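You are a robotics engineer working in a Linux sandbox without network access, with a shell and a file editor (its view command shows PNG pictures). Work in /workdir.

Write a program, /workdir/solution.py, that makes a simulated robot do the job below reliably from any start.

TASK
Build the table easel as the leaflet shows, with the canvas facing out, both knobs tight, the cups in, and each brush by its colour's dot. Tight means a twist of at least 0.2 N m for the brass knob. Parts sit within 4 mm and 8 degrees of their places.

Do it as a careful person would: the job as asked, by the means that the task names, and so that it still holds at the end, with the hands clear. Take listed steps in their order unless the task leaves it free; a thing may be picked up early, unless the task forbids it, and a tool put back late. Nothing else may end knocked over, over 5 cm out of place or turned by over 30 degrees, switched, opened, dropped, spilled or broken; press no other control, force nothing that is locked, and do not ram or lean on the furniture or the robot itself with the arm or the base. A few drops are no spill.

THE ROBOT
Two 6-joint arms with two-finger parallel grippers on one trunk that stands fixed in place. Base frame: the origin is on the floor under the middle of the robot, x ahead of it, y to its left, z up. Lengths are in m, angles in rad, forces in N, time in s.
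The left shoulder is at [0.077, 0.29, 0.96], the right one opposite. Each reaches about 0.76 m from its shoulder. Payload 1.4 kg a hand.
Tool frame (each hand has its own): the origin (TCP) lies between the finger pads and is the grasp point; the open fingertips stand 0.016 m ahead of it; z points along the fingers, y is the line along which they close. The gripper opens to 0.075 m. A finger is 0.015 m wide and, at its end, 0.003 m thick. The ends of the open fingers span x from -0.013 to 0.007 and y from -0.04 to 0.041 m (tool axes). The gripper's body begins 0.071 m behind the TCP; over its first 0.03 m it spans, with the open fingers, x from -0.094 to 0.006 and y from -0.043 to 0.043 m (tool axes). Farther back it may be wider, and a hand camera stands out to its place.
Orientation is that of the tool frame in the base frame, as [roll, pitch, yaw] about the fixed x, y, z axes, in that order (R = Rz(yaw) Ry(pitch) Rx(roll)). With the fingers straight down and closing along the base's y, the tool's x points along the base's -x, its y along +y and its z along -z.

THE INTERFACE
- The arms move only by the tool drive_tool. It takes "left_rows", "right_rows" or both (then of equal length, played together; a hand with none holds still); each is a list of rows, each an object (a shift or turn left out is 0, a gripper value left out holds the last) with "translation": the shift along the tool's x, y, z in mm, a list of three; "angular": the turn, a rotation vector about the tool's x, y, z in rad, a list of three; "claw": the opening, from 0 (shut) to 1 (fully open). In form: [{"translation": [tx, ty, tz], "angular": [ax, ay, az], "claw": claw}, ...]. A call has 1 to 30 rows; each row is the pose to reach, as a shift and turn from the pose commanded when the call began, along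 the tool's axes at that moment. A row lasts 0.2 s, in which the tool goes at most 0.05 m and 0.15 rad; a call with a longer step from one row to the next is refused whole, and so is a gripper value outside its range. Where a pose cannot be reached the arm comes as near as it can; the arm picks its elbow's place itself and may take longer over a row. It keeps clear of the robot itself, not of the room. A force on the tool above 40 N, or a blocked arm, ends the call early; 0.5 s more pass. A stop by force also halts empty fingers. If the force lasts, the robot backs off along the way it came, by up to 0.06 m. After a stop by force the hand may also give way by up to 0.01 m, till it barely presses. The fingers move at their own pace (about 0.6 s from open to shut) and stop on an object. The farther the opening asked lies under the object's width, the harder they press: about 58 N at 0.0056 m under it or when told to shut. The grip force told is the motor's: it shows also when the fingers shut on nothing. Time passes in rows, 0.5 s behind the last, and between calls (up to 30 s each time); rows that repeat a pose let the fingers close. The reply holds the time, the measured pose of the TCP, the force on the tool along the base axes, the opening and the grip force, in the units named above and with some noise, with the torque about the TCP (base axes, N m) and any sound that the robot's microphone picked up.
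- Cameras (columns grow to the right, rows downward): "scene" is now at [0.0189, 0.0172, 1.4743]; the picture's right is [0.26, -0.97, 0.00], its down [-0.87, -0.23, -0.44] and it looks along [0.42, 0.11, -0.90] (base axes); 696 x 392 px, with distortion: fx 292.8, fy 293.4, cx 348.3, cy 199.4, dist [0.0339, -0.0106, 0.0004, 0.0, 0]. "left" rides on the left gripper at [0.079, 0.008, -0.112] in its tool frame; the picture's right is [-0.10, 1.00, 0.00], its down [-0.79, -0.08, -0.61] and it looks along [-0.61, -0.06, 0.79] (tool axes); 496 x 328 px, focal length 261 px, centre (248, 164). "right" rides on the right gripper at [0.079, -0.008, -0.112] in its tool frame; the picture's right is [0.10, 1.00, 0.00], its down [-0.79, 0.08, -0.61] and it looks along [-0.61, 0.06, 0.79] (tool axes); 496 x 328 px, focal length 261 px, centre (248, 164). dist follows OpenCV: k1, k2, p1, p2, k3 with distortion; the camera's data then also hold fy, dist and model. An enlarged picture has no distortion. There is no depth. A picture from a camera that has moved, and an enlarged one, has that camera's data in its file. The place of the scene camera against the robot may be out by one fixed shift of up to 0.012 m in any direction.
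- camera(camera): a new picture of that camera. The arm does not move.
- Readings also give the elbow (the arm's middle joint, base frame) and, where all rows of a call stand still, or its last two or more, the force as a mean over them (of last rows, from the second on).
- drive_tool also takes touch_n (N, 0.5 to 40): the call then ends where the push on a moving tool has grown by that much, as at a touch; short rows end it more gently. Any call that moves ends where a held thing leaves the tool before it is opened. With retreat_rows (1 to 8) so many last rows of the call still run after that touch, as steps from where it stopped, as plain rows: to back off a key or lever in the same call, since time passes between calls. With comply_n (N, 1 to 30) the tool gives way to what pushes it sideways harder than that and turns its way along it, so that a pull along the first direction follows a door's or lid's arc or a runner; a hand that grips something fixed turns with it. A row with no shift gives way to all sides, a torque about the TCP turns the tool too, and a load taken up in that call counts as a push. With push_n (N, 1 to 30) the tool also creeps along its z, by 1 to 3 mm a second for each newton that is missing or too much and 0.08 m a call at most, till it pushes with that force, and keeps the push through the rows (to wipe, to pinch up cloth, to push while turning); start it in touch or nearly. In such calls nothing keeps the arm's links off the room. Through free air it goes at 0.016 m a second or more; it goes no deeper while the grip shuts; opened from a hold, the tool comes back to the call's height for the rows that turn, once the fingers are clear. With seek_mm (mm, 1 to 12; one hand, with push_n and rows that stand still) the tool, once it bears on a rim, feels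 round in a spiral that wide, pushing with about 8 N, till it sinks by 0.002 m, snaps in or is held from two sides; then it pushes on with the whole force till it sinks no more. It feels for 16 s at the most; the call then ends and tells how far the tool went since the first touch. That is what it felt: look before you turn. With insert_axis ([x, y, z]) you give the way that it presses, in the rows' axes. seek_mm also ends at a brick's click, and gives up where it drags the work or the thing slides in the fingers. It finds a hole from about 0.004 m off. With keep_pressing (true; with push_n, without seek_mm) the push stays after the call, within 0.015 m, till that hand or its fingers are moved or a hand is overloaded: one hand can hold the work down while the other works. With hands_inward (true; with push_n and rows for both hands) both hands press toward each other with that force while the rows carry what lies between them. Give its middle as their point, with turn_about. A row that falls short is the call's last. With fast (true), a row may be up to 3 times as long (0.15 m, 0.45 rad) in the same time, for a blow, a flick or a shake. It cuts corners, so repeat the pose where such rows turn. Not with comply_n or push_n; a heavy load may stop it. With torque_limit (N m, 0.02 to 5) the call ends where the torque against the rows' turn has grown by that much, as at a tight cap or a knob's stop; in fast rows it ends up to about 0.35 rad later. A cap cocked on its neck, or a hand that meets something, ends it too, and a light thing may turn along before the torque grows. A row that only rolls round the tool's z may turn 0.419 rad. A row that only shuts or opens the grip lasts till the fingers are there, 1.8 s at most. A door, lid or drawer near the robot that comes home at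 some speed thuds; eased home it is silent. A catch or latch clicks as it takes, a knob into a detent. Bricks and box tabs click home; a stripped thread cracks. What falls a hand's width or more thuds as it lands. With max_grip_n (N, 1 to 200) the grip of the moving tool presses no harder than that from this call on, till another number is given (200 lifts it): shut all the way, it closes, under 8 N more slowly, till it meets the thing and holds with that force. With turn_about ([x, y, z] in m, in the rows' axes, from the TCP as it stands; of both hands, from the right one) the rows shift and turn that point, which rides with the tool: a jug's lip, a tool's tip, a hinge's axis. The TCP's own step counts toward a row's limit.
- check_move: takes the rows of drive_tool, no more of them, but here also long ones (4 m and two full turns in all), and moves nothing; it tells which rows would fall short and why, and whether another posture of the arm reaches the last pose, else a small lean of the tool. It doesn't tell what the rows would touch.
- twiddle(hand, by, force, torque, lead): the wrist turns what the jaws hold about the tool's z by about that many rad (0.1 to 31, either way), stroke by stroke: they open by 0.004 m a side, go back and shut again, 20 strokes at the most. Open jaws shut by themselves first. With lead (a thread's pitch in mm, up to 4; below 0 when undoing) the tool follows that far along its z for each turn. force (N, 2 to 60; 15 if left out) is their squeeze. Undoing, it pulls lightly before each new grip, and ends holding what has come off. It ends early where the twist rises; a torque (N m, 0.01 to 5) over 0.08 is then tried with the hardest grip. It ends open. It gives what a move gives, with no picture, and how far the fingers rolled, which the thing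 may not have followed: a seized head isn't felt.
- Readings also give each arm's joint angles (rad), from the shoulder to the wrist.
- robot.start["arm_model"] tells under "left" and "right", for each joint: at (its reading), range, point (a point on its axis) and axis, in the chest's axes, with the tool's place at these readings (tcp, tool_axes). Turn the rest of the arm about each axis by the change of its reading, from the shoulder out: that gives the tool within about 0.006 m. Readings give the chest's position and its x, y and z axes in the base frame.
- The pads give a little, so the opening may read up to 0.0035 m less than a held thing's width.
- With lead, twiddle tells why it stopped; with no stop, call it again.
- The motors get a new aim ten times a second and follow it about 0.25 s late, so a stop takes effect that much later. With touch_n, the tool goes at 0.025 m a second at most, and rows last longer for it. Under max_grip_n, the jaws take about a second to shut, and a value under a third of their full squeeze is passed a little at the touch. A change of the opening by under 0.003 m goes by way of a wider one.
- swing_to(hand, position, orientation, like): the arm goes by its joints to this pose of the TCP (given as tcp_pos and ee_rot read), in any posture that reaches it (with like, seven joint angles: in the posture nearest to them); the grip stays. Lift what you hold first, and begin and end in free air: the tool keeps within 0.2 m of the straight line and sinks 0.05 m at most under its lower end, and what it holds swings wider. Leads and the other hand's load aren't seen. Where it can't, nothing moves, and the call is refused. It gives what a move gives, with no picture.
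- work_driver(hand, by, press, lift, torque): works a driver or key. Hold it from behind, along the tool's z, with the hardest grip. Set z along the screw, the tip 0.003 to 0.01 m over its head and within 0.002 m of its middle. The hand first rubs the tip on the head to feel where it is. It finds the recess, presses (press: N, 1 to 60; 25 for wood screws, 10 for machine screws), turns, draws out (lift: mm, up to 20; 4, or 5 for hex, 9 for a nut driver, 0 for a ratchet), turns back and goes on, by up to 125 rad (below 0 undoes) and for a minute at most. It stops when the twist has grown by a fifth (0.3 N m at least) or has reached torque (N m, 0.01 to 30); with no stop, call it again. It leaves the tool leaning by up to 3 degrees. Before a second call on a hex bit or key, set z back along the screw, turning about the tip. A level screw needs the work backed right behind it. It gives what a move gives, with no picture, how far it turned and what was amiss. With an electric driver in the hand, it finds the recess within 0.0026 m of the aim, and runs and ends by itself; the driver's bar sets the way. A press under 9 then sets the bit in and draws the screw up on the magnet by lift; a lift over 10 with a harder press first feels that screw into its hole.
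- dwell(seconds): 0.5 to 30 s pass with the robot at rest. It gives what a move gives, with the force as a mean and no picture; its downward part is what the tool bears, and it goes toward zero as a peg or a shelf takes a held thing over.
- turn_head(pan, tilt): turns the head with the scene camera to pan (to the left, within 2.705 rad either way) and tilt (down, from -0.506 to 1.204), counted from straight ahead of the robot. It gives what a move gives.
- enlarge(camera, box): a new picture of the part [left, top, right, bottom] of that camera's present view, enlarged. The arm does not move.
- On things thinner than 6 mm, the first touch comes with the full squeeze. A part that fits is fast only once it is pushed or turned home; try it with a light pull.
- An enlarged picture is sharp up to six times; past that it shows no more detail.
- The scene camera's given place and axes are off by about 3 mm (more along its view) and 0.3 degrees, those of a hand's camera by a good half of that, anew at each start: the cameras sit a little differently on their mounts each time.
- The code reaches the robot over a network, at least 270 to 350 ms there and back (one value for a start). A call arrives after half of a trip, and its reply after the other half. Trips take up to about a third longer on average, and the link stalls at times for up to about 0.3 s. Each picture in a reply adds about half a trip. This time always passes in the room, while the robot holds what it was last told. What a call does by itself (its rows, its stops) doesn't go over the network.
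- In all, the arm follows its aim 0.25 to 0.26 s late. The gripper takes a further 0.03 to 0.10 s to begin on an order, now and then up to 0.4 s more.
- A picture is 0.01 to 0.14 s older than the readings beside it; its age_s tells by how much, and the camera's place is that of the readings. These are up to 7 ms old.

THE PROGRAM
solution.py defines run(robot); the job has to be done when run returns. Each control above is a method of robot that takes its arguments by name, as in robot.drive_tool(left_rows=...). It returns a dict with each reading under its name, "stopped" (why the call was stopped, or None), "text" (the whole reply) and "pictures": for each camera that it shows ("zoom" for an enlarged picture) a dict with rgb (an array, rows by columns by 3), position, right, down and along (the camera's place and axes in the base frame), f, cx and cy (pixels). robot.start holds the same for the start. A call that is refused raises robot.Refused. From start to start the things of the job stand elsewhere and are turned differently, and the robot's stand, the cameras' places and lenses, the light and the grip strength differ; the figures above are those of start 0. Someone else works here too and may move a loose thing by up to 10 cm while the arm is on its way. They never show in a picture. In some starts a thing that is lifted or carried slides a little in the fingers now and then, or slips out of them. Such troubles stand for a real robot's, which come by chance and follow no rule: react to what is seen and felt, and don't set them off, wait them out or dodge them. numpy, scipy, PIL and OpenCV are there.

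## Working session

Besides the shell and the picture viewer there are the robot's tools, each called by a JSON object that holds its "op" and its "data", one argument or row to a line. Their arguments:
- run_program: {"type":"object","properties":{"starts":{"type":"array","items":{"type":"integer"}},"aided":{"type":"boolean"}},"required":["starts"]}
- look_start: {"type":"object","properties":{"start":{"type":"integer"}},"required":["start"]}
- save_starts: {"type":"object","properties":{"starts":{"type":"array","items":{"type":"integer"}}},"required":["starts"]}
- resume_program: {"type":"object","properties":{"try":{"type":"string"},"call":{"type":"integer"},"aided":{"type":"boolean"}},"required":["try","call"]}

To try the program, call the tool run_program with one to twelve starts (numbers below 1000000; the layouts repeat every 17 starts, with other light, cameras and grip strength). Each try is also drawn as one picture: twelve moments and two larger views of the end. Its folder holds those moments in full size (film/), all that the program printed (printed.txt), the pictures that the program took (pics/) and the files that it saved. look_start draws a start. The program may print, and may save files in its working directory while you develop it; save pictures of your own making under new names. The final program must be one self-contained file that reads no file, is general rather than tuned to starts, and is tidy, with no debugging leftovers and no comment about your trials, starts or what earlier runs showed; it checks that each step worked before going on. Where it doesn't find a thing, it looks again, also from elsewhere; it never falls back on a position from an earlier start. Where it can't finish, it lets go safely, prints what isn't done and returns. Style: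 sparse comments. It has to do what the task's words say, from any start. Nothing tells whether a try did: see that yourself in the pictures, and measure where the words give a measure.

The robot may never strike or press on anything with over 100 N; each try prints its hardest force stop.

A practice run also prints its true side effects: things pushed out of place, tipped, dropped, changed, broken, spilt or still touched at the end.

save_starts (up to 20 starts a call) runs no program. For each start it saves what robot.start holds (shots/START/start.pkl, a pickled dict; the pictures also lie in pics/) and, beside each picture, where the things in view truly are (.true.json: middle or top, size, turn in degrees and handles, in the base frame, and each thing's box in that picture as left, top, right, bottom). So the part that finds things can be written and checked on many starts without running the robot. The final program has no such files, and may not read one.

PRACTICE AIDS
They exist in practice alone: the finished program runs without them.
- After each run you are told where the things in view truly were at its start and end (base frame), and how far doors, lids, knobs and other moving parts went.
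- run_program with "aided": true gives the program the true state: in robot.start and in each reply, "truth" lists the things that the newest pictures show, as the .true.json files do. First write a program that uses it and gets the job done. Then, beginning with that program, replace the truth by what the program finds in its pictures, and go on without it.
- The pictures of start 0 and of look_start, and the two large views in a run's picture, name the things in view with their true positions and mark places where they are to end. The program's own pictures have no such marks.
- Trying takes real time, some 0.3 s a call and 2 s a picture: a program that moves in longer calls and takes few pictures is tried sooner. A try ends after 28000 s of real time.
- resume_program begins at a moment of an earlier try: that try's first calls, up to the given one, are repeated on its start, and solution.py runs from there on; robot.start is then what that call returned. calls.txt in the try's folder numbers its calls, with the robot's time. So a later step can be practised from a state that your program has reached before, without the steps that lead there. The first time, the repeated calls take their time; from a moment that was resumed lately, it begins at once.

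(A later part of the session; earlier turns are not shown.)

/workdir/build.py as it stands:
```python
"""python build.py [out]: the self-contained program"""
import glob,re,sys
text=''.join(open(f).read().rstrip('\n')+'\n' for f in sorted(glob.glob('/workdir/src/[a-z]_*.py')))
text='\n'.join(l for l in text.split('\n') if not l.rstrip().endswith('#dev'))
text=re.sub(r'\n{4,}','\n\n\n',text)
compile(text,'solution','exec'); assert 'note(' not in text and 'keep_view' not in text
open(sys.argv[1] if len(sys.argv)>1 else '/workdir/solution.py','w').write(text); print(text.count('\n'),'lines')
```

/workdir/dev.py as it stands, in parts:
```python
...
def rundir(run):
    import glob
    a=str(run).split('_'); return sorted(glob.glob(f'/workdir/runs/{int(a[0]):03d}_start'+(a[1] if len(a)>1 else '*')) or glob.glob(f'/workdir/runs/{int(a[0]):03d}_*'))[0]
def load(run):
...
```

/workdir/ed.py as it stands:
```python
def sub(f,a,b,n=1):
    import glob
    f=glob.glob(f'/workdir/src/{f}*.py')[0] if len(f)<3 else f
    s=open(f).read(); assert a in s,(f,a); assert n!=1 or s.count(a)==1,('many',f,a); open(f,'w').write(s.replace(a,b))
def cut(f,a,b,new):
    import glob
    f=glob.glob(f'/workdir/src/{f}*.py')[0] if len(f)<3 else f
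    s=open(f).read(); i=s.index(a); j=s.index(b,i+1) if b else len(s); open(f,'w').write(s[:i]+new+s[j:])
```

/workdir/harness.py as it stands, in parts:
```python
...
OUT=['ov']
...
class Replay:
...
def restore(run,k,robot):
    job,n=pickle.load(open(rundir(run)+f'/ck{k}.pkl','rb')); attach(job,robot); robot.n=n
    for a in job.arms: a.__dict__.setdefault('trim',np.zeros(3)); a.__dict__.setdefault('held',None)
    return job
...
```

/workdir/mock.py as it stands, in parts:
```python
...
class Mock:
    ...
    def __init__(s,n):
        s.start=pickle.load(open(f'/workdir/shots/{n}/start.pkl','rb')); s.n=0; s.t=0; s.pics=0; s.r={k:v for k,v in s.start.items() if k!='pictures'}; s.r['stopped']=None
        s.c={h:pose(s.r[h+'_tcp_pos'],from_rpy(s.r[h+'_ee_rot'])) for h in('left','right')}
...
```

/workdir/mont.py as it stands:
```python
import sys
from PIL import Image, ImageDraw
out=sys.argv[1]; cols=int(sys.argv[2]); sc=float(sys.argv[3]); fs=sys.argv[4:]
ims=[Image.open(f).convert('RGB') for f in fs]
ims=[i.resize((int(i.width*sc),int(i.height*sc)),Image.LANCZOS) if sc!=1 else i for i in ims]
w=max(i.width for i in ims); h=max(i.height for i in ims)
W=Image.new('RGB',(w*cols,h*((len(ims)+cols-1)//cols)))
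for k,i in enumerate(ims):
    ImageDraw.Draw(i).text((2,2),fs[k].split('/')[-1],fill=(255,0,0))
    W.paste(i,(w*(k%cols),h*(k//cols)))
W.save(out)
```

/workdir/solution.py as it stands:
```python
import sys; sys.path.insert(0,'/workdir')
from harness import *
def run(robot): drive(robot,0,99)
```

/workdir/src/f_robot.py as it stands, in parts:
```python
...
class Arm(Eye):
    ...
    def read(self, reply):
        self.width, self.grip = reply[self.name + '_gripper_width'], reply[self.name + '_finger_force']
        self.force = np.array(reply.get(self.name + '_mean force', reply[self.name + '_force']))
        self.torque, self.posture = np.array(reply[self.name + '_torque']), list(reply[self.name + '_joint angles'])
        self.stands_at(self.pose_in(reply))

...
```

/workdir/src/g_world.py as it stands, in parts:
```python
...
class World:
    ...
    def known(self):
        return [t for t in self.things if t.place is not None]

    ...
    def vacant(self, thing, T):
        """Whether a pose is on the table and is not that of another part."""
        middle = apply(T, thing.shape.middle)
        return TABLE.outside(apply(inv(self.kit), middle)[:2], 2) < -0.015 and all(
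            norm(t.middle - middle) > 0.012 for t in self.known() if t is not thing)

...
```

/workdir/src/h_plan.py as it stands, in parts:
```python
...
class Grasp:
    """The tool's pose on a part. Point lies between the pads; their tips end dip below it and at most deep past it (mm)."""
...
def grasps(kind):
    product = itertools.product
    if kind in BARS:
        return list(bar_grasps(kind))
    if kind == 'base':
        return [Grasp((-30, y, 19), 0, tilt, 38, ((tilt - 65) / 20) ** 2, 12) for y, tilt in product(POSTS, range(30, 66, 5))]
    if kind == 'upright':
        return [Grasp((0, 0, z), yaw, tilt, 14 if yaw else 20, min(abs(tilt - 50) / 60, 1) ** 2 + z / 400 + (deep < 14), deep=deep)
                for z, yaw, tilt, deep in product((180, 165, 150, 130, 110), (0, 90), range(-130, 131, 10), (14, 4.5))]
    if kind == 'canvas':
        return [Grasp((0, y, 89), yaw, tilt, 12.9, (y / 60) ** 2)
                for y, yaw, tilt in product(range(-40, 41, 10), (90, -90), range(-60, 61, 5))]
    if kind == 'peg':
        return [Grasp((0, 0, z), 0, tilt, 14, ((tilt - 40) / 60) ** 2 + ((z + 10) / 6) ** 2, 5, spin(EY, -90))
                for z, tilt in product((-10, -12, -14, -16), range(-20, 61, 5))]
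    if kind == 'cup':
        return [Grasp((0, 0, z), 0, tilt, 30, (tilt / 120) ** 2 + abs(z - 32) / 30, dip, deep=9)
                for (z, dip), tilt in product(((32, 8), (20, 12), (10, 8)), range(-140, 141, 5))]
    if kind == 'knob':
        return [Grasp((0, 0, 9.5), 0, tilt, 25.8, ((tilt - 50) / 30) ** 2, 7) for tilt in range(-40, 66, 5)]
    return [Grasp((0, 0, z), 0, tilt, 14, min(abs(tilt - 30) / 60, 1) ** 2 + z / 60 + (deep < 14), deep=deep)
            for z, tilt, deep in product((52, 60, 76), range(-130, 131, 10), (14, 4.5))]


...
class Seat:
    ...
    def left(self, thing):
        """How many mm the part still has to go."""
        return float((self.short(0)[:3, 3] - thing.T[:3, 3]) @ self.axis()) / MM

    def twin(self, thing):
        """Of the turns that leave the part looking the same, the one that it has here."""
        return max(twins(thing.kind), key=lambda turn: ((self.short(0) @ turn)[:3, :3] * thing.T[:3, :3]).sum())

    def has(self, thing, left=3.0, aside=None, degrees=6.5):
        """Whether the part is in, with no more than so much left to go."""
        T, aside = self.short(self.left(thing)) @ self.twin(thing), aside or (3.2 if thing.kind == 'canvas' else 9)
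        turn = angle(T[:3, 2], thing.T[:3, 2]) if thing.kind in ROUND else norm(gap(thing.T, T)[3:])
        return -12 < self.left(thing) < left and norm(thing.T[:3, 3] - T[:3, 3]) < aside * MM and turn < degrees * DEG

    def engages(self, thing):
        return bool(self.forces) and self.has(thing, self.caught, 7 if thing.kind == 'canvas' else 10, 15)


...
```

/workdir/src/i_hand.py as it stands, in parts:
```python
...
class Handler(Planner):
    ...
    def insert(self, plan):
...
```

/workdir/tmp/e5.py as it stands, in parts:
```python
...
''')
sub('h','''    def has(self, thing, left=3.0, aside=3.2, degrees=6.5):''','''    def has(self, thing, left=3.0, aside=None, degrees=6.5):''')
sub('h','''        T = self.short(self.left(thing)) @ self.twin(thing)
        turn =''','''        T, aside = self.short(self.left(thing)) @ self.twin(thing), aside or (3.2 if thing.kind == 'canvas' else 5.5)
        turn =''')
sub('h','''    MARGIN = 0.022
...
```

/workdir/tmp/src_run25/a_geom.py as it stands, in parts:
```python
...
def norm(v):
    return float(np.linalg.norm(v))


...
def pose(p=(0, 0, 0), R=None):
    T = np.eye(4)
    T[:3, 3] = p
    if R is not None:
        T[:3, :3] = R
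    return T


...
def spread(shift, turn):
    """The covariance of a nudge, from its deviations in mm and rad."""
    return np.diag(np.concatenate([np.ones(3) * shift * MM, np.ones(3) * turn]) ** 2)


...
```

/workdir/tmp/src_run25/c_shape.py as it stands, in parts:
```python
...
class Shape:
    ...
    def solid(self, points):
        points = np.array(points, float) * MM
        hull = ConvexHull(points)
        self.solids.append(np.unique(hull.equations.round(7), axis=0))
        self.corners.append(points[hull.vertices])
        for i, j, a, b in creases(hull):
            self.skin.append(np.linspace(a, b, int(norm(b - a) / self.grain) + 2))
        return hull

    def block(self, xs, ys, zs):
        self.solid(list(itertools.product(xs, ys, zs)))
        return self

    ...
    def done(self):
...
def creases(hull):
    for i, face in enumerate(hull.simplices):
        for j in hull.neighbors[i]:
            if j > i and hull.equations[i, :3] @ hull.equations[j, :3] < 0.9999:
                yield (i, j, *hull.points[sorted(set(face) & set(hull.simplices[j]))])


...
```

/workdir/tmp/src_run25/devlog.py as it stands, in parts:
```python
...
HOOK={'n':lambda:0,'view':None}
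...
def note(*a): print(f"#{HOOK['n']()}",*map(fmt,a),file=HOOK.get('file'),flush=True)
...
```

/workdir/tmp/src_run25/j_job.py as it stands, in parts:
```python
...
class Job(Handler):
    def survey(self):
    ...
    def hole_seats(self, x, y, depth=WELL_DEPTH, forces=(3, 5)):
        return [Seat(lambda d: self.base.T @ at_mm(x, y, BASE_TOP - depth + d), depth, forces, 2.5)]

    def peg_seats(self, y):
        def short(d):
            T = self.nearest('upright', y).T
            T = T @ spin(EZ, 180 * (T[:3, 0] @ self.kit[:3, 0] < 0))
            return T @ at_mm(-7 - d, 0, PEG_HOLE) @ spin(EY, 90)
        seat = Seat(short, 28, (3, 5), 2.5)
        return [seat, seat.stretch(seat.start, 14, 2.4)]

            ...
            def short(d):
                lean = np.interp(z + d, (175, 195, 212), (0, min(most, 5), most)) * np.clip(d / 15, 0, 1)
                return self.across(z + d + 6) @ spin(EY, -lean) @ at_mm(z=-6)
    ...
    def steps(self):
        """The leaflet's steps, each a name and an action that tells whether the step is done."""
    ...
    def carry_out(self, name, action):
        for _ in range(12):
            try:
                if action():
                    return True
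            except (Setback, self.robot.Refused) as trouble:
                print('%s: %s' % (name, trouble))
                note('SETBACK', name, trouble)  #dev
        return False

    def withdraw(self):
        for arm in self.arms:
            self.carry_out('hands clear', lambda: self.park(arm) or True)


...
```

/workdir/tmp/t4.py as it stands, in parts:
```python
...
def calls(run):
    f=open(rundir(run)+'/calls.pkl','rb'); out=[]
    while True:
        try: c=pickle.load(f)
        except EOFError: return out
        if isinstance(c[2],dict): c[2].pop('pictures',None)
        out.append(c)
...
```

```bash
cd /workdir; cat > tmp/e31.py <<'E'
import sys; sys.path.insert(0,'/workdir')
from ed import *
cut('h',"    def has(self","        turn = angle","""    def has(self, thing, left=3.0, aside=3.2, degrees=6.5):
        \"\"\"Whether the part is in, with no more than so much left to go. Only the canvas has room to sit aside.\"\"\"
        T, aside = self.short(self.left(thing)) @ self.twin(thing), aside if thing.kind == 'canvas' else 9
""")
sub('h',"7 if thing.kind == 'canvas' else 10, 15)","7, 15)")
sub('g',"> 0.012 for t in self.known() if t is not thing)","> 0.012 for t in self.known()[1:] if t is not thing)")
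sub('j',"""                if kind == 'upright':
                    thing.put(pose(seats[0].short(0)[:3, 3], thing.T[:3, :3]), spread(3, 0.012))
""","""                home = seats[0].short(0) @ seats[0].twin(thing)
                if norm(gap(thing.T, home)[:3]) > 4.5 * MM:
                    note('HOMED', kind, gap(thing.T, home) / MM)  #dev
                    thing.put(home, spread(2, 0.02))
                elif kind == 'upright':
                    thing.put(pose(home[:3, 3], thing.T[:3, :3]), spread(3, 0.012))
""")
sub('j',"""        for _ in range(12):
            try:
                if action():
                    return True
            except (Setback, self.robot.Refused) as trouble:
                print('%s: %s' % (name, trouble))
                note('SETBACK', name, trouble)  #dev
""","""        \"\"\"Repeats an action until it tells that it is done: twelve times or a quarter of an hour at most.\"\"\"
        deadline = max(arm.time for arm in self.arms) + 900
        for _ in range(12):
            try:
                if action():
                    return True
            except (Setback, self.robot.Refused) as trouble:
                print('%s: %s' % (name, trouble))
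                note('SETBACK', name, trouble)  #dev
            if any(arm.time > deadline for arm in self.arms):
                break
""")
sub('f',"""        self.width, self.grip = reply""","""        self.time = reply['time_s']
        self.width, self.grip = reply""")
sub('/workdir/harness.py',"a.__dict__.setdefault('held',None)","a.__dict__.setdefault('held',None); a.time=robot.start.get('time_s',0)")
E
python tmp/e31.py; grep -n "time_s" mock.py | head; cat > tmp/k.py <<'E'
from harness import *
C=load('29_8'); import collections
print(collections.Counter((c[0],'time_s' in c[2]) for c in C if not isinstance(c[2],str)))
E
./py tmp/k.py; grep -n "self\.grip\|\.grip\b\|arm\.force\|self\.force\b" src/*.py | cut -c1-140
```

```text
Counter({('drive_tool', True): 519, ('camera', False): 150, ('enlarge', False): 136, ('check_move', False): 64, ('swing_to', True): 18, ('start', True): 1, ('turn_head', True): 1, ('dwell', True): 1})
src/f_robot.py:229:        self.width, self.grip = reply[self.name + '_gripper_width'], reply[self.name + '_finger_force']
src/f_robot.py:230:        self.force = np.array(reply.get(self.name + '_mean force', reply[self.name + '_force']))
src/i_hand.py:34:        note('gripped', arm.width / MM, plan.grasp.width / MM, arm.grip, arm.force)  #dev
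src/i_hand.py:78:        note('  rub', d, force, 'left', seat.left(thing), self.astray(plan) / MM, 'F', arm.force, 'lag', arm.lag / MM)  #de
src/i_hand.py:87:        note('  relax', plan.seat.left(plan.thing), self.astray(plan) / MM, 'F', arm.force, 'lag', arm.lag / MM)  #dev
src/i_hand.py:273:                note(' stroke', stroke, held, 'now', now, 'twist', twist, 'snug', snug, 'T', arm.torque * 10, 'w', arm.wid
```

```bash
cd /workdir; cat > tmp/e32.py <<'E'
import sys; sys.path.insert(0,'/workdir')
from ed import *
cut('f',"        self.time = reply","        self.torque, self.posture","""        self.time, self.width = reply['time_s'], reply[self.name + '_gripper_width']
        self.grip, self.force = reply[self.name + '_finger_force'], np.array(reply[self.name + '_force'])  #dev
""")
E
python tmp/e32.py; cat mock.py | head -70
```

```text
"""kinematic dry run without pictures: python mock.py layouts..."""
from harness import *
import traceback,io
WEIGHTS.update({k:0 for k in SHAPES}); Arm.FRICTION=Arm.FRICTION*0
class Mock:
    Refused=type('Refused',(Exception,),{})
    def __init__(s,n):
        s.start=pickle.load(open(f'/workdir/shots/{n}/start.pkl','rb')); s.n=0; s.t=0; s.pics=0; s.r={k:v for k,v in s.start.items() if k!='pictures'}; s.r['stopped']=None
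        s.c={h:pose(s.r[h+'_tcp_pos'],from_rpy(s.r[h+'_ee_rot'])) for h in('left','right')}
    def rep(s):
        s.n+=1; s.t+=.9
        for h,T in s.c.items(): s.r[h+'_tcp_pos']=T[:3,3].copy(); s.r[h+'_ee_rot']=to_rpy(T[:3,:3])
        return dict(s.r)
    def check_move(s,**kw):
        h=list(kw)[0][:-5]; a=s.job.arms[h=='right']; assert len(kw[h+'_rows'])<=30; s.n+=1; s.t+=.45
        for r in kw[h+'_rows']:
            q=a.chain.solve(s.c[h]@pose(np.array(r['translation'])*MM,rot(r['angular'])))
            if clearance(a.body(q,a.width),[(TRUNK,a.mount)],.01)<0: return {'text':'would fall short'}
        return {'text':''}
    def swing_to(s,hand,position,orientation,like=None): s.c[hand]=pose(position,from_rpy(orientation)); return s.rep()
    def turn_head(s,**k): return s.rep()
    dwell=turn_head
    def drive_tool(s,**kw):
        for a in s.job.arms:
            h=a.name; rows=kw.get(h+'_rows')
            if not rows: continue
            C=s.c[h]; s.t+=.2*len(rows); assert len(rows)<=30
            for r in rows:
                T=C@pose(np.array(r['translation'])*MM,rot(r['angular'])); d=gap(T,s.c[h]); s.c[h]=T
                assert norm(d[:3])<=.05 and norm(d[3:])<=.15,d
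                if a.chain.slack(a.chain.solve(T))<-0.02: note('MOCK unreachable',a.chain.slack(a.chain.solve(T)))
                if 'claw' in r: s.r[h+'_gripper_width']=r['claw']*.075 or s.w; s.r[h+'_finger_force']=0 if r['claw'] else 44
        return s.rep()
    def camera(s,camera,box=None):
        s.n+=1; s.t+=.5; s.pics+=1; p=dict(s.start['pictures'][camera]); p['dist']=None
        for a in s.job.arms:
            if a.name==camera: T=s.c[camera]@a.lens; p.update(position=T[:3,3],right=T[:3,0],down=T[:3,1],along=T[:3,2])
        return {'pictures':{camera:p,'zoom':p}}
    enlarge=camera
def truth(n):
    import json,glob
    out=[]
    for f in glob.glob(f'/workdir/shots/{n}/pics/*.true.json'):
        out+=[t for t in json.load(open(f))['things'] if not any(t['name']==u['name'] and norm(np.subtract(t['centre'],u['centre']))<.003 for u in out)]
    for t in out: t['centre']=list(np.add(t['centre'],[float(os.environ.get('DX',0))*MM,float(os.environ.get('DY',0))*MM,0]))
    return out
HT=[]
class MJ(Job):
    def find_kit(s,v):
        b=[t for t in s.tr if t['name']=='bottom brace'][0]['centre']; s.kit=pose([b[0]+.03,b[1]-.19,.749]); s.base.put(s.kit,spread(.1,.001)); return True
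    def orient(s,*a,**k): return True
    def keep_up(s): s.head.picture(); return []
    def read_dots(s): return dict(zip(BRUSH_COLOURS,BRUSH_HOLES))
    def follow(s,t,*a,**k):
        p=getattr(s,'last',None)
        if p and t is p.thing and not t.arm and not t.fitted and norm(t.T[:3,3]-p.seat.short(0)[:3,3])<.02: t.place=p.seat.short(max(p.seat.stop-2,0))@p.twin
        s.belief.cov*=0
        return True
    def seize(s,p): s.robot.w=p.grasp.width; s.last=None; r=Job.seize(s,p); s.last=p; s.out.append(f"{p.thing.kind[:3]}:{p.arm.name[0]}{p.cost:.1f}{'' if p.seat.forces else '>'}{'~'*bool(p.seat.stop)}"); return r
    def route(s,arm,ends,room):
        p=Job.route(s,arm,ends,room)
        z=[arm.tool(a+(b-a)*u)[2,3]-s.kit[2,3] for a,b in zip(p,p[1:]) for u in np.linspace(0,1,8)]
        if arm.held: HT.append((max(z)-max(z[0],z[-1]))/MM)
        return p
    def rub(s,p,m,*a,**k): return Job.rub(s,p,np.maximum(m,1),*a[:1])
    def relax(s,p,f): return Job.relax(s,p,0.)
    def widest_sweep(s,k): r=Job.widest_sweep(s,k); s.robot.w=.025; s.knob=k; s.out.append(f'turn:{r[0].name[0]}{r[2][0]}..{r[2][-1]}/{angle(r[1][:3,2],-EZ)/DEG:.0f}'); s.robot.r[r[0].name+'_torque']=[0,0,.33]; return r
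    def find(s,thing,views,hints=(),verify=None):
        for t in s.tr:
            k=KIND.get(t['name'],t['name'].split()[0])
```

```bash
cd /workdir; sed -i "s/        s.n+=1; s.t+=.9$/        s.n+=1; s.t+=.9; s.r['time_s']=s.t/" mock.py; (timeout 400 ./py mock.py 8 > tmp/m8.txt 2>&1 &) ; timeout 400 ./py mock.py 2 > tmp/m2.txt 2>&1; sleep 5; tail -5 tmp/m8.txt tmp/m2.txt | cut -c1-600
```

```text
tail: option used in invalid context -- 5
```

```bash
cd /workdir; for f in tmp/m8.txt tmp/m2.txt; do tail -n 5 $f | cut -c1-600; done; python build.py; python -m pyflakes solution.py 2>&1 | head; python - <<'E'
import ast,re,collections
s=open('/workdir/solution.py').read()
t=ast.parse(s)
names=collections.Counter(re.findall(r'[A-Za-z_][A-Za-z_0-9]*',s))
for n in ast.walk(t):
    if isinstance(n,(ast.FunctionDef,ast.ClassDef)) and names[n.name]==1: print('unused def',n.name)
    if isinstance(n,ast.Attribute) and isinstance(n.ctx,ast.Store) and names[n.attr]==1: print('unused attr',n.attr)
    if isinstance(n,ast.Name) and isinstance(n.ctx,ast.Store) and names[n.id]==1: print('unused name',n.id)
for f in ast.walk(t):
    if isinstance(f,ast.FunctionDef):
        st={n.id for n in ast.walk(f) if isinstance(n,ast.Name) and isinstance(n.ctx,ast.Store)}|{a.arg for a in f.args.args}
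        ld={n.id for n in ast.walk(f) if isinstance(n,ast.Name) and isinstance(n.ctx,ast.Load)}
        u=st-ld-{'_','self'}
        if u: print(f.name,u)
print(max(map(len,s.split('\n'))), sum(len(l)>130 for l in s.split('\n')))
E
```

```text
#601 PLAN right 1.56 [-1.3 0.0 53.5] z [5.6 3.2 -7.7] jaws 30.00 seat 0.00 0
#602   route 30
#609   route 2
#629 PLAN right 1.55 [-1.3 0.0 53.5] z [3.2 5.6 -7.7] jaws 30.00 seat 0.00 0
#630   route 19
#603 PLAN right 2.07 [-1.3 0.0 53.5] z [1.7 6.2 -7.7] jaws 30.00 seat 0.00 0
#604   route 18
#611   route 50
#632 PLAN right 1.78 [-1.3 0.0 53.5] z [5.6 3.2 -7.7] jaws 30.00 seat 0.00 0
#633   route 46
2488 lines
python3.13: No module named pyflakes
solid {'i', 'j'}
149 4
```

```bash
cd /workdir; grep -v "^#" tmp/m8.txt tmp/m2.txt | cut -c1-700; grep -c . tmp/m8.txt; grep "SETBACK\|MOCK\|CRASH" tmp/m8.txt tmp/m2.txt; sed -n 70,100p mock.py; awk 'length>130{print FILENAME": "$0}' solution.py
```

```text
tmp/m8.txt:8 [0.42 0.05] upr:r1.4 upr:r1.3 bra:l2.0 peg:r2.6> peg:r2.5 (18s) peg:r2.6> peg:r2.2 (16s) led:l2.1 can:r1.6 cla:l2.4> cla:l1.5 (27s) rai:l0.9 kno:l1.6 turn:l-84..49/45 kno:r1.6 turn:r-35..98/45 cup:r1.0 cup:r1.1 red:r2.0 yel:r1.9 gre:r1.6 blu:r1.5 calls 664 pics 234 t 1150 cpu 99 over [ 37  15  48   0 299 135  88  24 259  87  39  46  21  34 190 116 256 262 171   0]
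tmp/m2.txt:2 [0.57 0.  ] kno:r2.9> bas:l1.7 (15s) upr:r1.5 upr:r1.4 bra:l2.4> bra:l3.7 (56s) peg:r2.4 peg:r2.2 led:l3.1 can:r3.6 cla:l2.7> cla:l2.3 (24s) rai:l1.7 kno:r1.6 turn:l-84..28/45 kno:r1.5 turn:r-28..84/45 cup:r1.2 cup:r1.2 red:r2.2 yel:r2.1 gre:r1.8 blu:r1.8 calls 695 pics 240 t 1201 cpu 131 over [216  18  18 161  14  55  48  73 249  88  69  16  11  73  73 128 295 150 155  36]
61
            k=KIND.get(t['name'],t['name'].split()[0])
            if k==thing.kind:
                s.tr.remove(t); R=(spin(EZ,t['yaw']+90)@spin(EY,t['tilt']))[:3,:3]; X=thing.shape.points@R.T
                T=pose(np.array(t['centre'])-(X.min(0)+X.max(0))/2,R); break
        else: T=s.kit@at_mm(-120,-395,0)
        thing.put(T,spread(.1,.001)); return True
def dry(n,verbose=False):
    r=Mock(n); j=r.job=MJ(r); j.tr=truth(n); f=io.StringIO(); devlog.HOOK.update(n=lambda:r.n,file=f); j.survey(); out=j.out=[]
    for name,action in j.steps():
        t0=time.time()
        try:
            for _ in range(4):
                if action(): break
            else: raise Setback('loop')
            if time.time()-t0>12: out.append(f'({time.time()-t0:.0f}s)')
        except Setback as e:
            out.append(f'{name}:FAIL {e}({time.time()-t0:.0f}s)')
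            if verbose: traceback.print_exc()
            break
    else: j.withdraw()
    print(n,j.kit[:2,3],*out,f'calls {r.n} pics {r.pics} t {r.t:.0f} cpu {time.process_time():.0f} over',np.array(HT).round().astype(int)); HT.clear()
    L=[l for l in f.getvalue().splitlines() if ('route' in l and int(l.split()[-1])>120) or any(k in l for k in('MOCK','NO WAY','OFF')+(('PLAN','route') if verbose else ()))]
    if L: print('\n'.join(L[:60 if verbose else 4]))
if __name__=='__main__':
    for n in sys.argv[1:]: dry(int(n),len(sys.argv)==2)
solution.py:     return s.block((-45, 6) if side < 0 else (-94, -45), (side * 2, side * 36), (-72, -57)).block((-94, 6), (2 * side, 28 * side), (-70, -57)).done()
solution.py:         room += [(t.shape, t.T, (-0.3 if t is self.base else 0.3) * MM) for t in self.known() if t is not but and t.arm is not eye]
solution.py:         return [Grasp((0, 0, z), yaw, tilt, 14 if yaw else 20, min(abs(tilt - 50) / 60, 1) ** 2 + z / 400 + (deep < 14), deep=deep)
solution.py:             *[fit(colour + ' brush', colour, lambda c: self.hole_seats(*self.brush_holes[c]), colour) for colour in BRUSH_COLOURS],
```

```bash
cd /workdir; cat > tmp/e33.py <<'E'
import sys; sys.path.insert(0,'/workdir')
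from ed import *
sub('d',"""    return s.block((-45, 6) if side < 0 else (-94, -45), (side * 2, side * 36), (-72, -57)).block((-94, 6), (2 * side, 28 * side), (-70, -57)).done()""",
"""    s.block((-45, 6) if side < 0 else (-94, -45), (side * 2, side * 36), (-72, -57))
    return s.block((-94, 6), (2 * side, 28 * side), (-70, -57)).done()""")
sub('g',"""        room += [(t.shape, t.T, (-0.3 if t is self.base else 0.3) * MM) for t in self.known() if t is not but and t.arm is not eye]
        riders = [(t.shape, t.T, 1.5 * MM) for t in self.known() if t is not but and t.arm is eye]
""","""        things = [t for t in self.known() if t is not but]
        room += [(t.shape, t.T, (-0.3 if t is self.base else 0.3) * MM) for t in things if t.arm is not eye]
        riders = [(t.shape, t.T, 1.5 * MM) for t in things if t.arm is eye]
""")
sub('h',"""        return [Grasp((0, 0, z), yaw, tilt, 14 if yaw else 20, min(abs(tilt - 50) / 60, 1) ** 2 + z / 400 + (deep < 14), deep=deep)
""","""        return [Grasp((0, 0, z), yaw, tilt, 14 if yaw else 20, deep=deep,
                      cost=min(abs(tilt - 50) / 60, 1) ** 2 + z / 400 + (deep < 14))
""")
sub('j',"""            *[fit(colour + ' brush', colour, lambda c: self.hole_seats(*self.brush_holes[c]), colour) for colour in BRUSH_COLOURS],""",
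"""            *[fit(colour + ' brush', colour, self.brush_seats, colour) for colour in BRUSH_COLOURS],""")
sub('j',"""    def peg_seats(self""","""    def brush_seats(self, colour):
        return self.hole_seats(*self.brush_holes[colour])

    def peg_seats(self""")
sub('c',"""        for i, j, a, b in creases(hull):
            self.skin""","""        for _, _, a, b in creases(hull):
            self.skin""")
sub('j',"""def run(robot):
""","""def run(robot):
    cv2.setNumThreads(1)
""")
E
python tmp/e33.py; timeout 300 ./py mock.py 9 4 | cut -c1-400 & cd /workdir; python build.py; rm -rf tmp/src_run30; cp -r src tmp/src_run30; cp solution.py tmp/solution_30.py; python -c "
import solution; print('ok')"; wait
```

```text
2495 lines
ok
9 [0.47 0.15] upr:l1.3 upr:l1.4 bra:l2.1 peg:l4.4 peg:r4.3 led:l2.2 can:r2.4 cla:l1.9 rai:l1.2 kno:l1.6 turn:l-84..49/45 kno:r1.6 turn:l-91..42/45 cup:l1.1 cup:l1.2 red:r2.2 yel:l1.9 gre:r1.7 blu:r1.7 calls 623 pics 213 t 1099 cpu 42 over [ 30   5  48 192  49  77 274  47  22  12  79 184 238 122 257 214  11]
4 [0.47 0.  ] upr:r1.3 upr:r1.3 bra:l2.7 peg:r2.4> peg:r2.4 (16s) peg:r4.2 led:l2.4 can:r1.8 cla:l2.2 rai:l1.2 kno:r1.5 turn:l-91..42/45 kno:r1.5 turn:r-42..91/45 cup:r1.1 cup:r1.2 red:r2.0 yel:r1.9 gre:r1.6 blu:r1.6 calls 644 pics 220 t 1148 cpu 104 over [ 28  11 147  91 249  28  91 351  36 103  45 119 185 168 361 269 224 201]
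```

```bash
cd /workdir; sed -n 1,45p dev.py; df -h /workdir | tail -1; du -sh runs
```

```text
import sys, pickle, time
sys.path.insert(0,'/workdir/src')
import numpy as np
np.set_printoptions(precision=4,suppress=True,linewidth=170)
class Rec:
    """records every call and reply"""
    def __init__(s, robot):
        s._r=robot; s.truths=[]; s.start=robot.start; s.Refused=robot.Refused
        s._f=open('calls.pkl','wb'); pickle.dump(('start',{},robot.start),s._f); s.n=0
    def __getattr__(s,name):
        def call(**kw):
            s.n+=1
            try: r=getattr(s._r,name)(**kw)
            except s.Refused as e:
                pickle.dump((name,kw,str(e)),s._f); s._f.flush(); raise
            r2=dict(r)
            if r.get('pictures'): s.truths=s.truths[-2:]+[(s.n,r.get('truth') or [])]
            if r.get('pictures'):
                import cv2
                r2['pictures']={k:dict(p,rgb=cv2.imencode('.png',p['rgb'])[1].tobytes()) for k,p in r['pictures'].items()}
            pickle.dump((name,kw,r2),s._f); s._f.flush()
            return r
        return call
def rundir(run):
    import glob
    a=str(run).split('_'); return sorted(glob.glob(f'/workdir/runs/{int(a[0]):03d}_start'+(a[1] if len(a)>1 else '*')) or glob.glob(f'/workdir/runs/{int(a[0]):03d}_*'))[0]
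def load(run):
    import glob,cv2
    f=open(rundir(run)+'/calls.pkl','rb'); out=[]
    while True:
        try: c=pickle.load(f)
        except EOFError: return out
        if isinstance(c[2],dict):
            for p in c[2].get('pictures',{}).values():
                if isinstance(p['rgb'],bytes): p['rgb']=cv2.imdecode(np.frombuffer(p['rgb'],np.uint8),1)
        out.append(c)
def draw(view, items, sc=2, T=None, blockers=(), step=3):
    """items: (shape,T) list"""
    import cv2
    from e_vision import Sight
    im=cv2.resize(view.rgb,None,fx=sc,fy=sc,interpolation=cv2.INTER_CUBIC)
    for k,(sh,Tb) in enumerate(items):
        s=Sight(view,sh,Tb,np.zeros((6,1)),blockers=list(blockers)+[(a,b,-0.0003) for j,(a,b) in enumerate(items) if j!=k]); s.prepare(np.zeros(1),step)
        for u,v in (s.uv+0.5)*sc-0.5:
            im[int(round(v)),int(round(u))]=(0,0,255); im[int(round(v)),int(round(u))+1]=(0,255,255)
/dev/vda        252G   22G   60G  27% /
19G	runs
```

```bash
cd /workdir; cat > build_rec.py <<'E'
"""the built program plus a recorder of its calls (for offline replay)"""
import subprocess; subprocess.run(['python','/workdir/build.py'],check=True)
open('/workdir/solution.py','a').write('''

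class Recorder:
    def __init__(self, robot):
        self.robot, self.start, self.Refused, self.file = robot, robot.start, robot.Refused, open('calls.pkl', 'wb')
        self.keep('start', {}, robot.start)

    def keep(self, *entry):
        import pickle
        pickle.dump(entry, self.file)
        self.file.flush()

    def __getattr__(self, name):
        def call(**options):
            try:
                reply = getattr(self.robot, name)(**options)
            except self.Refused as refusal:
                self.keep(name, options, str(refusal))
                raise
            pictures = {k: dict(p, rgb=cv2.imencode('.png', p['rgb'])[1].tobytes()) for k, p in (reply.get('pictures') or {}).items()}
            self.keep(name, options, dict(reply, pictures=pictures))
            return reply
        return call


plain_run = run


def run(robot):
    plain_run(Recorder(robot))
''')
E
python build_rec.py; python -c "import solution; print('ok')"; ls runs | tail -3
```

```text
2495 lines
ok
029_start14
029_start15
029_start8
```

{"op": "run_program", "data": {
  "starts": [300,301,302,303]
}}

```text
start 300: the program ran to its end; ended at 1692 s after 831 calls; force stops 0; side effects: none; picture: runs/030_start300/film.png
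truly, at the start (base frame, m): easel upright middle [0.59, -0.09, 0.863], turned -90.0 degrees; ledge peg middle [0.394, -0.12, 0.756], turned -90.0 degrees; easel upright middle [0.52, -0.09, 0.863], turned -90.0 degrees; ledge peg middle [0.394, -0.18, 0.756], turned -90.0 degrees; bottom brace middle [0.49, 0.29, 0.765], turned 0.0 degrees; canvas ledge middle [0.49, 0.354, 0.771], turned 0.0 degrees; canvas clamp middle [0.49, 0.437, 0.761], turned -180.0 degrees; top rail middle [0.49, 0.49, 0.764], turned 0.0 degrees; painted canvas middle [0.6, -0.225, 0.799], turned -90.0 degrees; dipping cup middle [0.405, -0.066, 0.769], turned 8.0 degrees; dipping cup middle [0.452, -0.141, 0.769], turned -86.0 degrees; red stencil brush middle [0.525, -0.245, 0.802], turned -90.0 degrees; yellow stencil brush middle [0.525, -0.155, 0.802], turned -90.0 degrees; green stencil brush middle [0.525, -0.29, 0.802], turned -90.0 degrees; blue stencil brush middle [0.525, -0.2, 0.802], turned -90.0 degrees; brass knob middle [0.368, -0.24, 0.756], turned -65.0 degrees
truly, at the end (base frame, m): easel upright middle [0.519, 0.029, 0.868], turned -91.0 degrees; ledge peg middle [0.515, 0.029, 0.807], turned -86.0 degrees; easel upright middle [0.52, 0.168, 0.868], turned -90.0 degrees; ledge peg middle [0.516, 0.168, 0.807], turned -86.0 degrees; bottom brace middle [0.52, 0.099, 0.783], turned -90.0 degrees; canvas ledge middle [0.513, 0.099, 0.825], turned -90.0 degrees; canvas clamp middle [0.513, 0.099, 0.929], turned -90.0 degrees; top rail middle [0.519, 0.099, 0.964], turned -91.0 degrees; painted canvas middle [0.504, 0.097, 0.876], turned -90.0 degrees; dipping cup middle [0.427, 0.129, 0.777], turned 53.0 degrees; dipping cup middle [0.427, 0.069, 0.777], turned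 -71.0 degrees; red stencil brush middle [0.428, 0.217, 0.81], turned -30.0 degrees; yellow stencil brush middle [0.428, 0.179, 0.81], turned 0.0 degrees; green stencil brush middle [0.427, 0.019, 0.81], turned -60.0 degrees; blue stencil brush middle [0.426, -0.019, 0.81], turned -45.0 degrees; brass knob middle [0.52, 0.168, 0.976], turned -72.0 degrees
The easel is built.

start 301: the program ran to its end; ended at 1939 s after 897 calls; force stops 0; side effects: none; picture: runs/030_start301/film.png
truly, at the start (base frame, m): easel upright middle [0.49, -0.19, 0.863], turned -90.0 degrees; ledge peg middle [0.294, -0.22, 0.756], turned -90.0 degrees; easel upright middle [0.42, -0.19, 0.863], turned -90.0 degrees; ledge peg middle [0.294, -0.28, 0.756], turned -90.0 degrees; bottom brace middle [0.39, 0.19, 0.765], turned 0.0 degrees; canvas ledge middle [0.39, 0.254, 0.771], turned 0.0 degrees; canvas clamp middle [0.39, 0.337, 0.761], turned -180.0 degrees; top rail middle [0.39, 0.39, 0.764], turned 0.0 degrees; painted canvas middle [0.5, -0.325, 0.799], turned -90.0 degrees; dipping cup middle [0.364, -0.225, 0.769], turned -148.0 degrees; dipping cup middle [0.35, -0.277, 0.769], turned -90.0 degrees; red stencil brush middle [0.425, -0.345, 0.802], turned -90.0 degrees; yellow stencil brush middle [0.425, -0.255, 0.802], turned -90.0 degrees; green stencil brush middle [0.425, -0.39, 0.802], turned -90.0 degrees; blue stencil brush middle [0.425, -0.3, 0.802], turned -90.0 degrees; brass knob middle [0.271, -0.337, 0.756], turned -50.0 degrees
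truly, at the end (base frame, m): easel upright middle [0.418, -0.07, 0.868], turned -91.0 degrees; ledge peg middle [0.415, -0.07, 0.807], turned -86.0 degrees; easel upright middle [0.419, 0.069, 0.868], turned -90.0 degrees; ledge peg middle [0.416, 0.069, 0.807], turned -84.0 degrees; bottom brace middle [0.42, -0.001, 0.783], turned -90.0 degrees; canvas ledge middle [0.413, 0.0, 0.825], turned -90.0 degrees; canvas clamp middle [0.411, 0.0, 0.928], turned -90.0 degrees; top rail middle [0.417, 0.0, 0.964], turned -90.0 degrees; painted canvas middle [0.403, -0.002, 0.876], turned -90.0 degrees; dipping cup middle [0.327, -0.03, 0.777], turned -120.0 degrees; dipping cup middle [0.328, 0.03, 0.777], turned -58.0 degrees; red stencil brush middle [0.328, 0.118, 0.81], turned -30.0 degrees; yellow stencil brush middle [0.327, 0.08, 0.81], turned 30.0 degrees; green stencil brush middle [0.327, -0.08, 0.81], turned -45.0 degrees; blue stencil brush middle [0.326, -0.118, 0.81], turned -31.0 degrees; brass knob middle [0.418, 0.069, 0.976], turned -63.0 degrees
The easel is built.

start 302: the program ran to its end; ended at 1840 s after 902 calls; force stops 0; side effects: none; picture: runs/030_start302/film.png
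truly, at the start (base frame, m): easel upright middle [0.59, -0.19, 0.863], turned -90.0 degrees; ledge peg middle [0.394, -0.22, 0.756], turned -90.0 degrees; easel upright middle [0.52, -0.19, 0.863], turned -90.0 degrees; ledge peg middle [0.394, -0.28, 0.756], turned -90.0 degrees; bottom brace middle [0.49, 0.19, 0.765], turned 0.0 degrees; canvas ledge middle [0.49, 0.254, 0.771], turned 0.0 degrees; canvas clamp middle [0.495, 0.478, 0.746], turned 174.0 degrees; top rail middle [0.49, 0.39, 0.764], turned 0.0 degrees; painted canvas middle [0.6, -0.325, 0.799], turned -90.0 degrees; dipping cup middle [0.45, -0.215, 0.769], turned -90.0 degrees; dipping cup middle [0.483, -0.278, 0.769], turned -126.0 degrees; red stencil brush middle [0.525, -0.345, 0.802], turned -90.0 degrees; yellow stencil brush middle [0.525, -0.255, 0.802], turned -90.0 degrees; green stencil brush middle [0.525, -0.39, 0.802], turned -90.0 degrees; blue stencil brush middle [0.525, -0.3, 0.802], turned -90.0 degrees; brass knob middle [0.476, -0.338, 0.756], turned 173.0 degrees
truly, at the end (base frame, m): easel upright middle [0.518, -0.071, 0.868], turned -90.0 degrees; ledge peg middle [0.515, -0.071, 0.807], turned -85.0 degrees; easel upright middle [0.519, 0.069, 0.868], turned -90.0 degrees; ledge peg middle [0.516, 0.069, 0.807], turned -85.0 degrees; bottom brace middle [0.52, -0.001, 0.783], turned -90.0 degrees; canvas ledge middle [0.512, -0.001, 0.825], turned -90.0 degrees; canvas clamp middle [0.511, -0.001, 0.928], turned -90.0 degrees; top rail middle [0.517, -0.001, 0.964], turned -90.0 degrees; painted canvas middle [0.503, -0.001, 0.876], turned -90.0 degrees; dipping cup middle [0.427, 0.03, 0.777], turned -90.0 degrees; dipping cup middle [0.427, -0.031, 0.777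], turned -110.0 degrees; red stencil brush middle [0.427, 0.117, 0.81], turned -45.0 degrees; yellow stencil brush middle [0.428, 0.079, 0.81], turned 30.0 degrees; green stencil brush middle [0.427, -0.08, 0.81], turned -46.0 degrees; blue stencil brush middle [0.426, -0.119, 0.81], turned -30.0 degrees; brass knob middle [0.517, -0.071, 0.976], turned -177.0 degrees
The easel is built.

start 303: the program ran to its end; ended at 1733 s after 877 calls; force stops 0; side effects: none; picture: runs/030_start303/film.png
truly, at the start (base frame, m): easel upright middle [0.59, -0.09, 0.863], turned -90.0 degrees; ledge peg middle [0.394, -0.12, 0.756], turned -90.0 degrees; easel upright middle [0.52, -0.09, 0.863], turned -90.0 degrees; ledge peg middle [0.394, -0.18, 0.756], turned -90.0 degrees; bottom brace middle [0.49, 0.29, 0.765], turned 0.0 degrees; canvas ledge middle [0.49, 0.354, 0.771], turned 0.0 degrees; canvas clamp middle [0.49, 0.437, 0.761], turned -180.0 degrees; top rail middle [0.49, 0.49, 0.764], turned 0.0 degrees; painted canvas middle [0.6, -0.225, 0.799], turned -90.0 degrees; dipping cup middle [0.36, -0.07, 0.769], turned 147.0 degrees; dipping cup middle [0.473, -0.167, 0.769], turned -38.0 degrees; red stencil brush middle [0.525, -0.245, 0.802], turned -90.0 degrees; yellow stencil brush middle [0.525, -0.155, 0.802], turned -90.0 degrees; green stencil brush middle [0.525, -0.29, 0.802], turned -90.0 degrees; blue stencil brush middle [0.525, -0.2, 0.802], turned -90.0 degrees; brass knob middle [0.42, -0.22, 0.756], turned -78.0 degrees
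truly, at the end (base frame, m): easel upright middle [0.519, 0.029, 0.868], turned -91.0 degrees; ledge peg middle [0.515, 0.029, 0.807], turned -87.0 degrees; easel upright middle [0.52, 0.169, 0.868], turned -90.0 degrees; ledge peg middle [0.516, 0.169, 0.807], turned -85.0 degrees; bottom brace middle [0.52, 0.099, 0.783], turned -90.0 degrees; canvas ledge middle [0.513, 0.099, 0.825], turned -90.0 degrees; canvas clamp middle [0.513, 0.1, 0.929], turned -90.0 degrees; top rail middle [0.519, 0.099, 0.964], turned -91.0 degrees; painted canvas middle [0.505, 0.098, 0.876], turned -90.0 degrees; dipping cup middle [0.427, 0.129, 0.777], turned -168.0 degrees; dipping cup middle [0.428, 0.069, 0.777], turned -8.0 degrees; red stencil brush middle [0.428, 0.218, 0.81], turned -30.0 degrees; yellow stencil brush middle [0.428, 0.18, 0.81], turned -15.0 degrees; green stencil brush middle [0.426, 0.019, 0.81], turned -60.0 degrees; blue stencil brush middle [0.427, -0.018, 0.81], turned -45.0 degrees; brass knob middle [0.519, 0.029, 0.976], turned -119.0 degrees
The easel is built.
```

View /workdir/runs/030_start302/film.png

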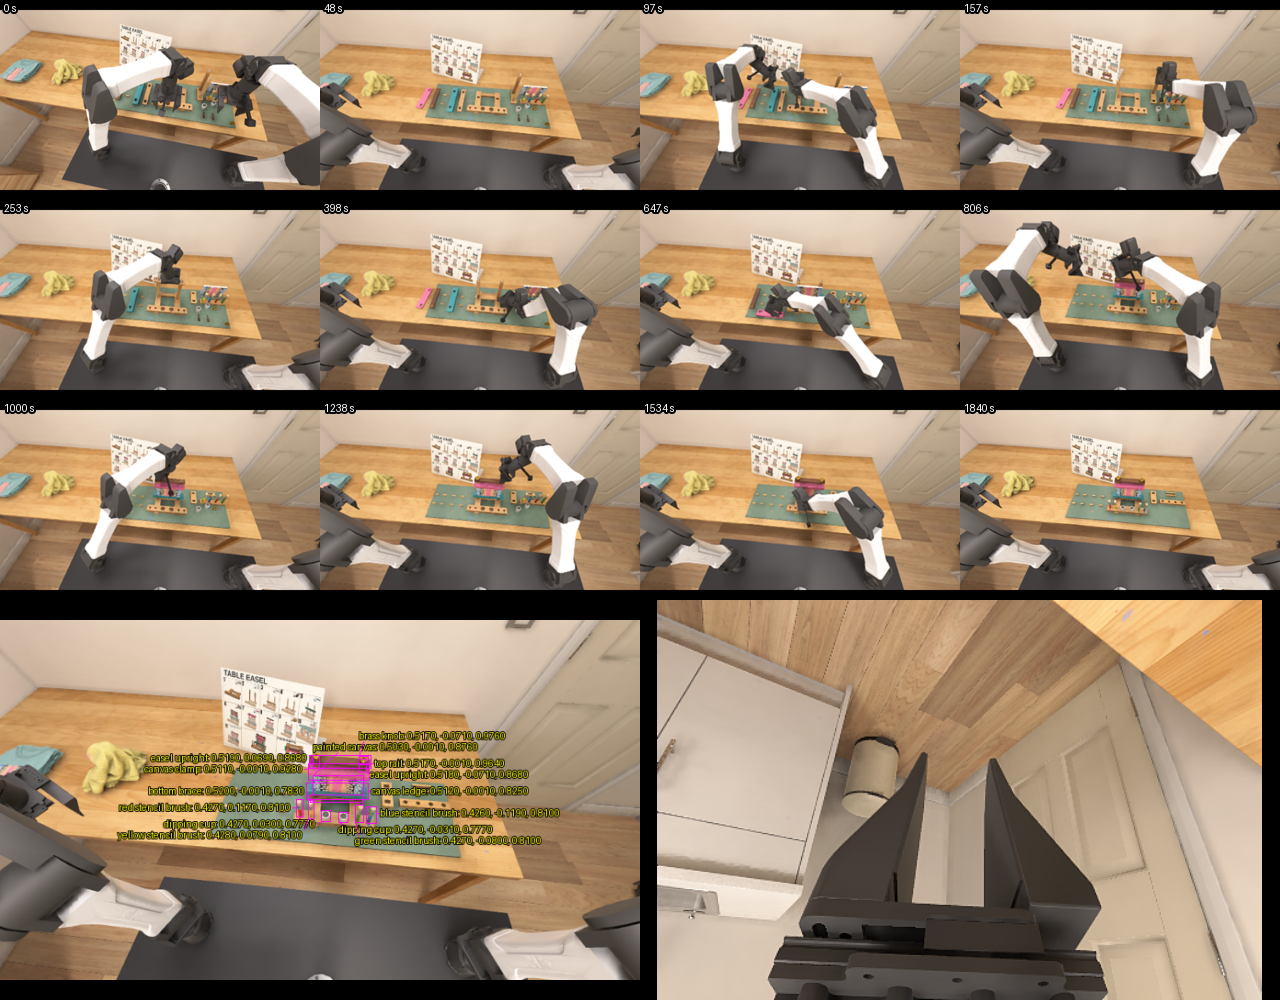

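```bash
cd /workdir; ls runs/030_start300 runs/030_start300/film; cat > tmp/replay.py <<'E'
"""./py tmp/replay.py 30_300 [ov]: regenerates the log of a recorded unaided try"""
from harness import *
import harness,traceback
r=Replay(sys.argv[1]); d=rundir(sys.argv[1]); harness.OUT[0]=d+'/ov'
devlog.HOOK.update(n=lambda:r.n,file=open(d+'/log.txt','w'),view=keep if len(sys.argv)>2 else None)
job=Job(r); job.survey()
for k,(name,action) in enumerate(job.steps()):
    note('STEP',k,name)
    if not job.carry_out(name,action): note('GAVE UP'); break
job.withdraw(); print('replayed',r.n,len(r.C)-1)
E
cat > tmp/tq.py <<'E'
from harness import *
for run in sys.argv[1:]:
    f=open(rundir(run)+'/calls.pkl','rb'); n=-1; out=[]
    while True:
        try: c=pickle.load(f)
        except EOFError: break
        n+=1
        if c[1].get('torque_limit',0)>.2:
            h=[k for k in c[1] if k.endswith('_rows')][0][:-5]; out.append(f"#{n}{h[0]}:{c[2][h+'_torque'][2]:.2f}{'*' if c[2]['stopped'] else ''}")
    print(run,*out)
E
./py tmp/tq.py 30_300 30_301 30_302 30_303
```

```text
runs/030_start300:
calls.pkl
calls.txt
film
film.png
pics
printed.txt
solution.py

runs/030_start300/film:
00_0s.png
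01_43s.png
02_104s.png
03_154s.png
04_248s.png
05_390s.png
06_606s.png
07_791s.png
08_981s.png
09_1147s.png
10_1411s.png
11_1692s.png
30_300 #477l:0.44 #482l:0.50 #621l:0.52 #626l:0.52
30_301 #566l:0.84 #687r:0.36 #692r:0.58
30_302 #546l:0.26 #551l:0.88 #556l:0.24 #561l:0.44 #566l:0.44 #701r:0.52 #707r:0.59
30_303 #491l:0.53 #549l:0.11 #660l:0.29 #666l:0.41 #671l:0.41
```

```bash
cd /workdir; for s in 300 301; do (./py tmp/replay.py 30_$s > tmp/rp$s.txt 2>&1; ./py tmp/replay.py 30_$((s+2)) > tmp/rp$((s+2)).txt 2>&1) & done; python mont.py tmp/m.png 2 1 $(for s in 300 301 302 303; do ls runs/030_start$s/pics/*.png | tail -1; done); ls runs/030_start300/pics | tail -4; ls runs/030_start300/pics | wc -l
```

```text
894_zoom.json
894_zoom.png
895_zoom.json
895_zoom.png
536
```

View /workdir/tmp/m.png

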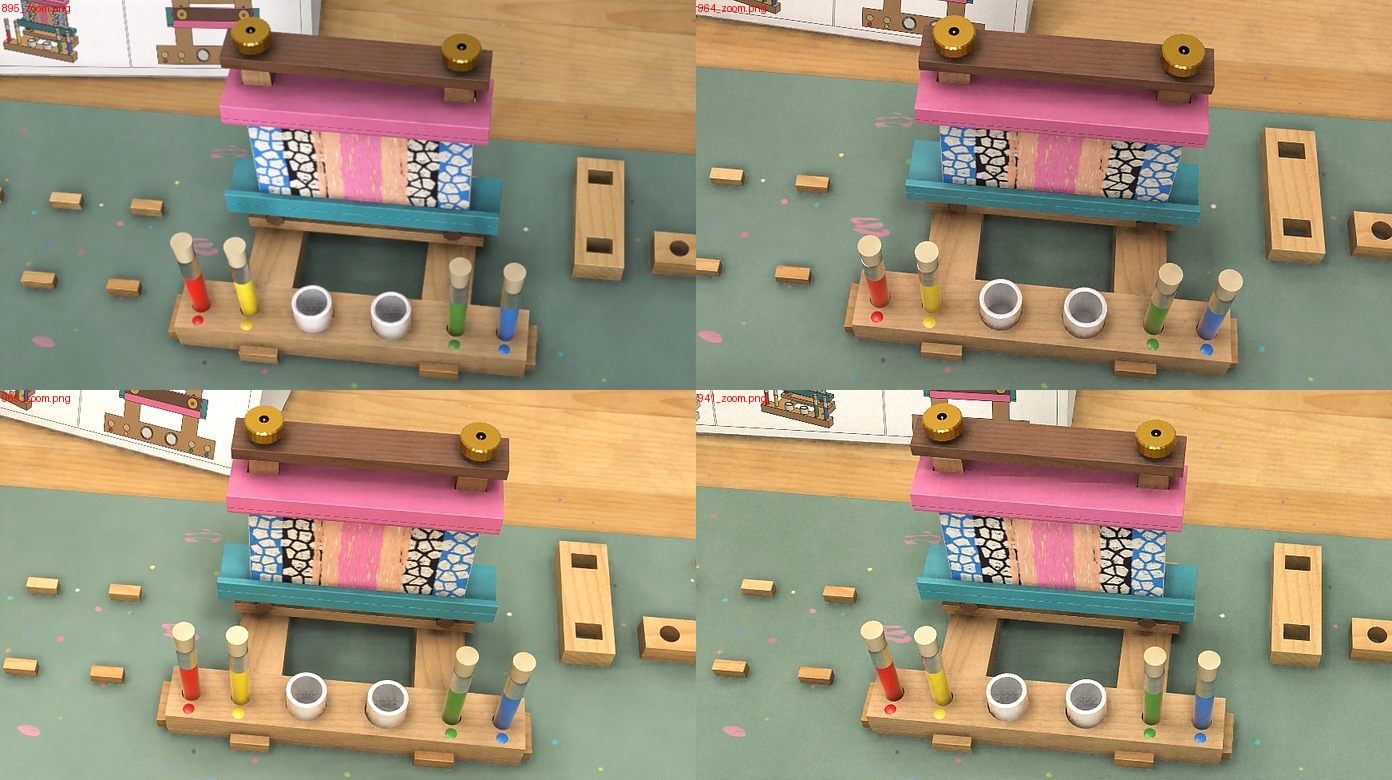

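```bash
cd /workdir; for i in $(seq 56); do [ $(cat tmp/rp30[0-3].txt 2>/dev/null | grep -c "replayed\|Error") -ge 4 ] && break; sleep 10; done; tail -n 3 tmp/rp30?.txt; cat summ.py
```

```text
==> tmp/rp300.txt <==
replayed 831 831

==> tmp/rp301.txt <==
replayed 897 897

==> tmp/rp302.txt <==
replayed 902 902

==> tmp/rp303.txt <==
replayed 877 877
"""per step: plans and insertion tries"""
import sys,glob,re
for d in sorted(glob.glob(f'/workdir/runs/{int(sys.argv[1]):03d}_*')):
    out=[]
    for l in open(d+'/log.txt'):
        w=l.split()
        if len(w)<2: continue
        if w[1]=='STEP': out.append(f' {w[2]}:')
        elif w[1]=='PLAN': out.append(w[2][0]+f'{float(w[3]):.1f}'+{'STAGE':'>','0':''}.get(w[-1],'~'))
        elif w[1]=='in?': out.append('+' if w[2]=='True' else 'x')
        elif w[1]=='stroke': out.append('' if float(w[7])<.12 else f'[{w[7]}]')
        elif w[1]=='stopped': out.append('S')
        elif w[1] in('SETBACK','CRASH','AMISS','GAVE','INJECTED'): out.append(f'({w[0]} {" ".join(w[1:])[-28:]})')
        elif 'orient FAILED' in l: out.append('O')
    print(d[-11:],''.join(out),w[0])
```

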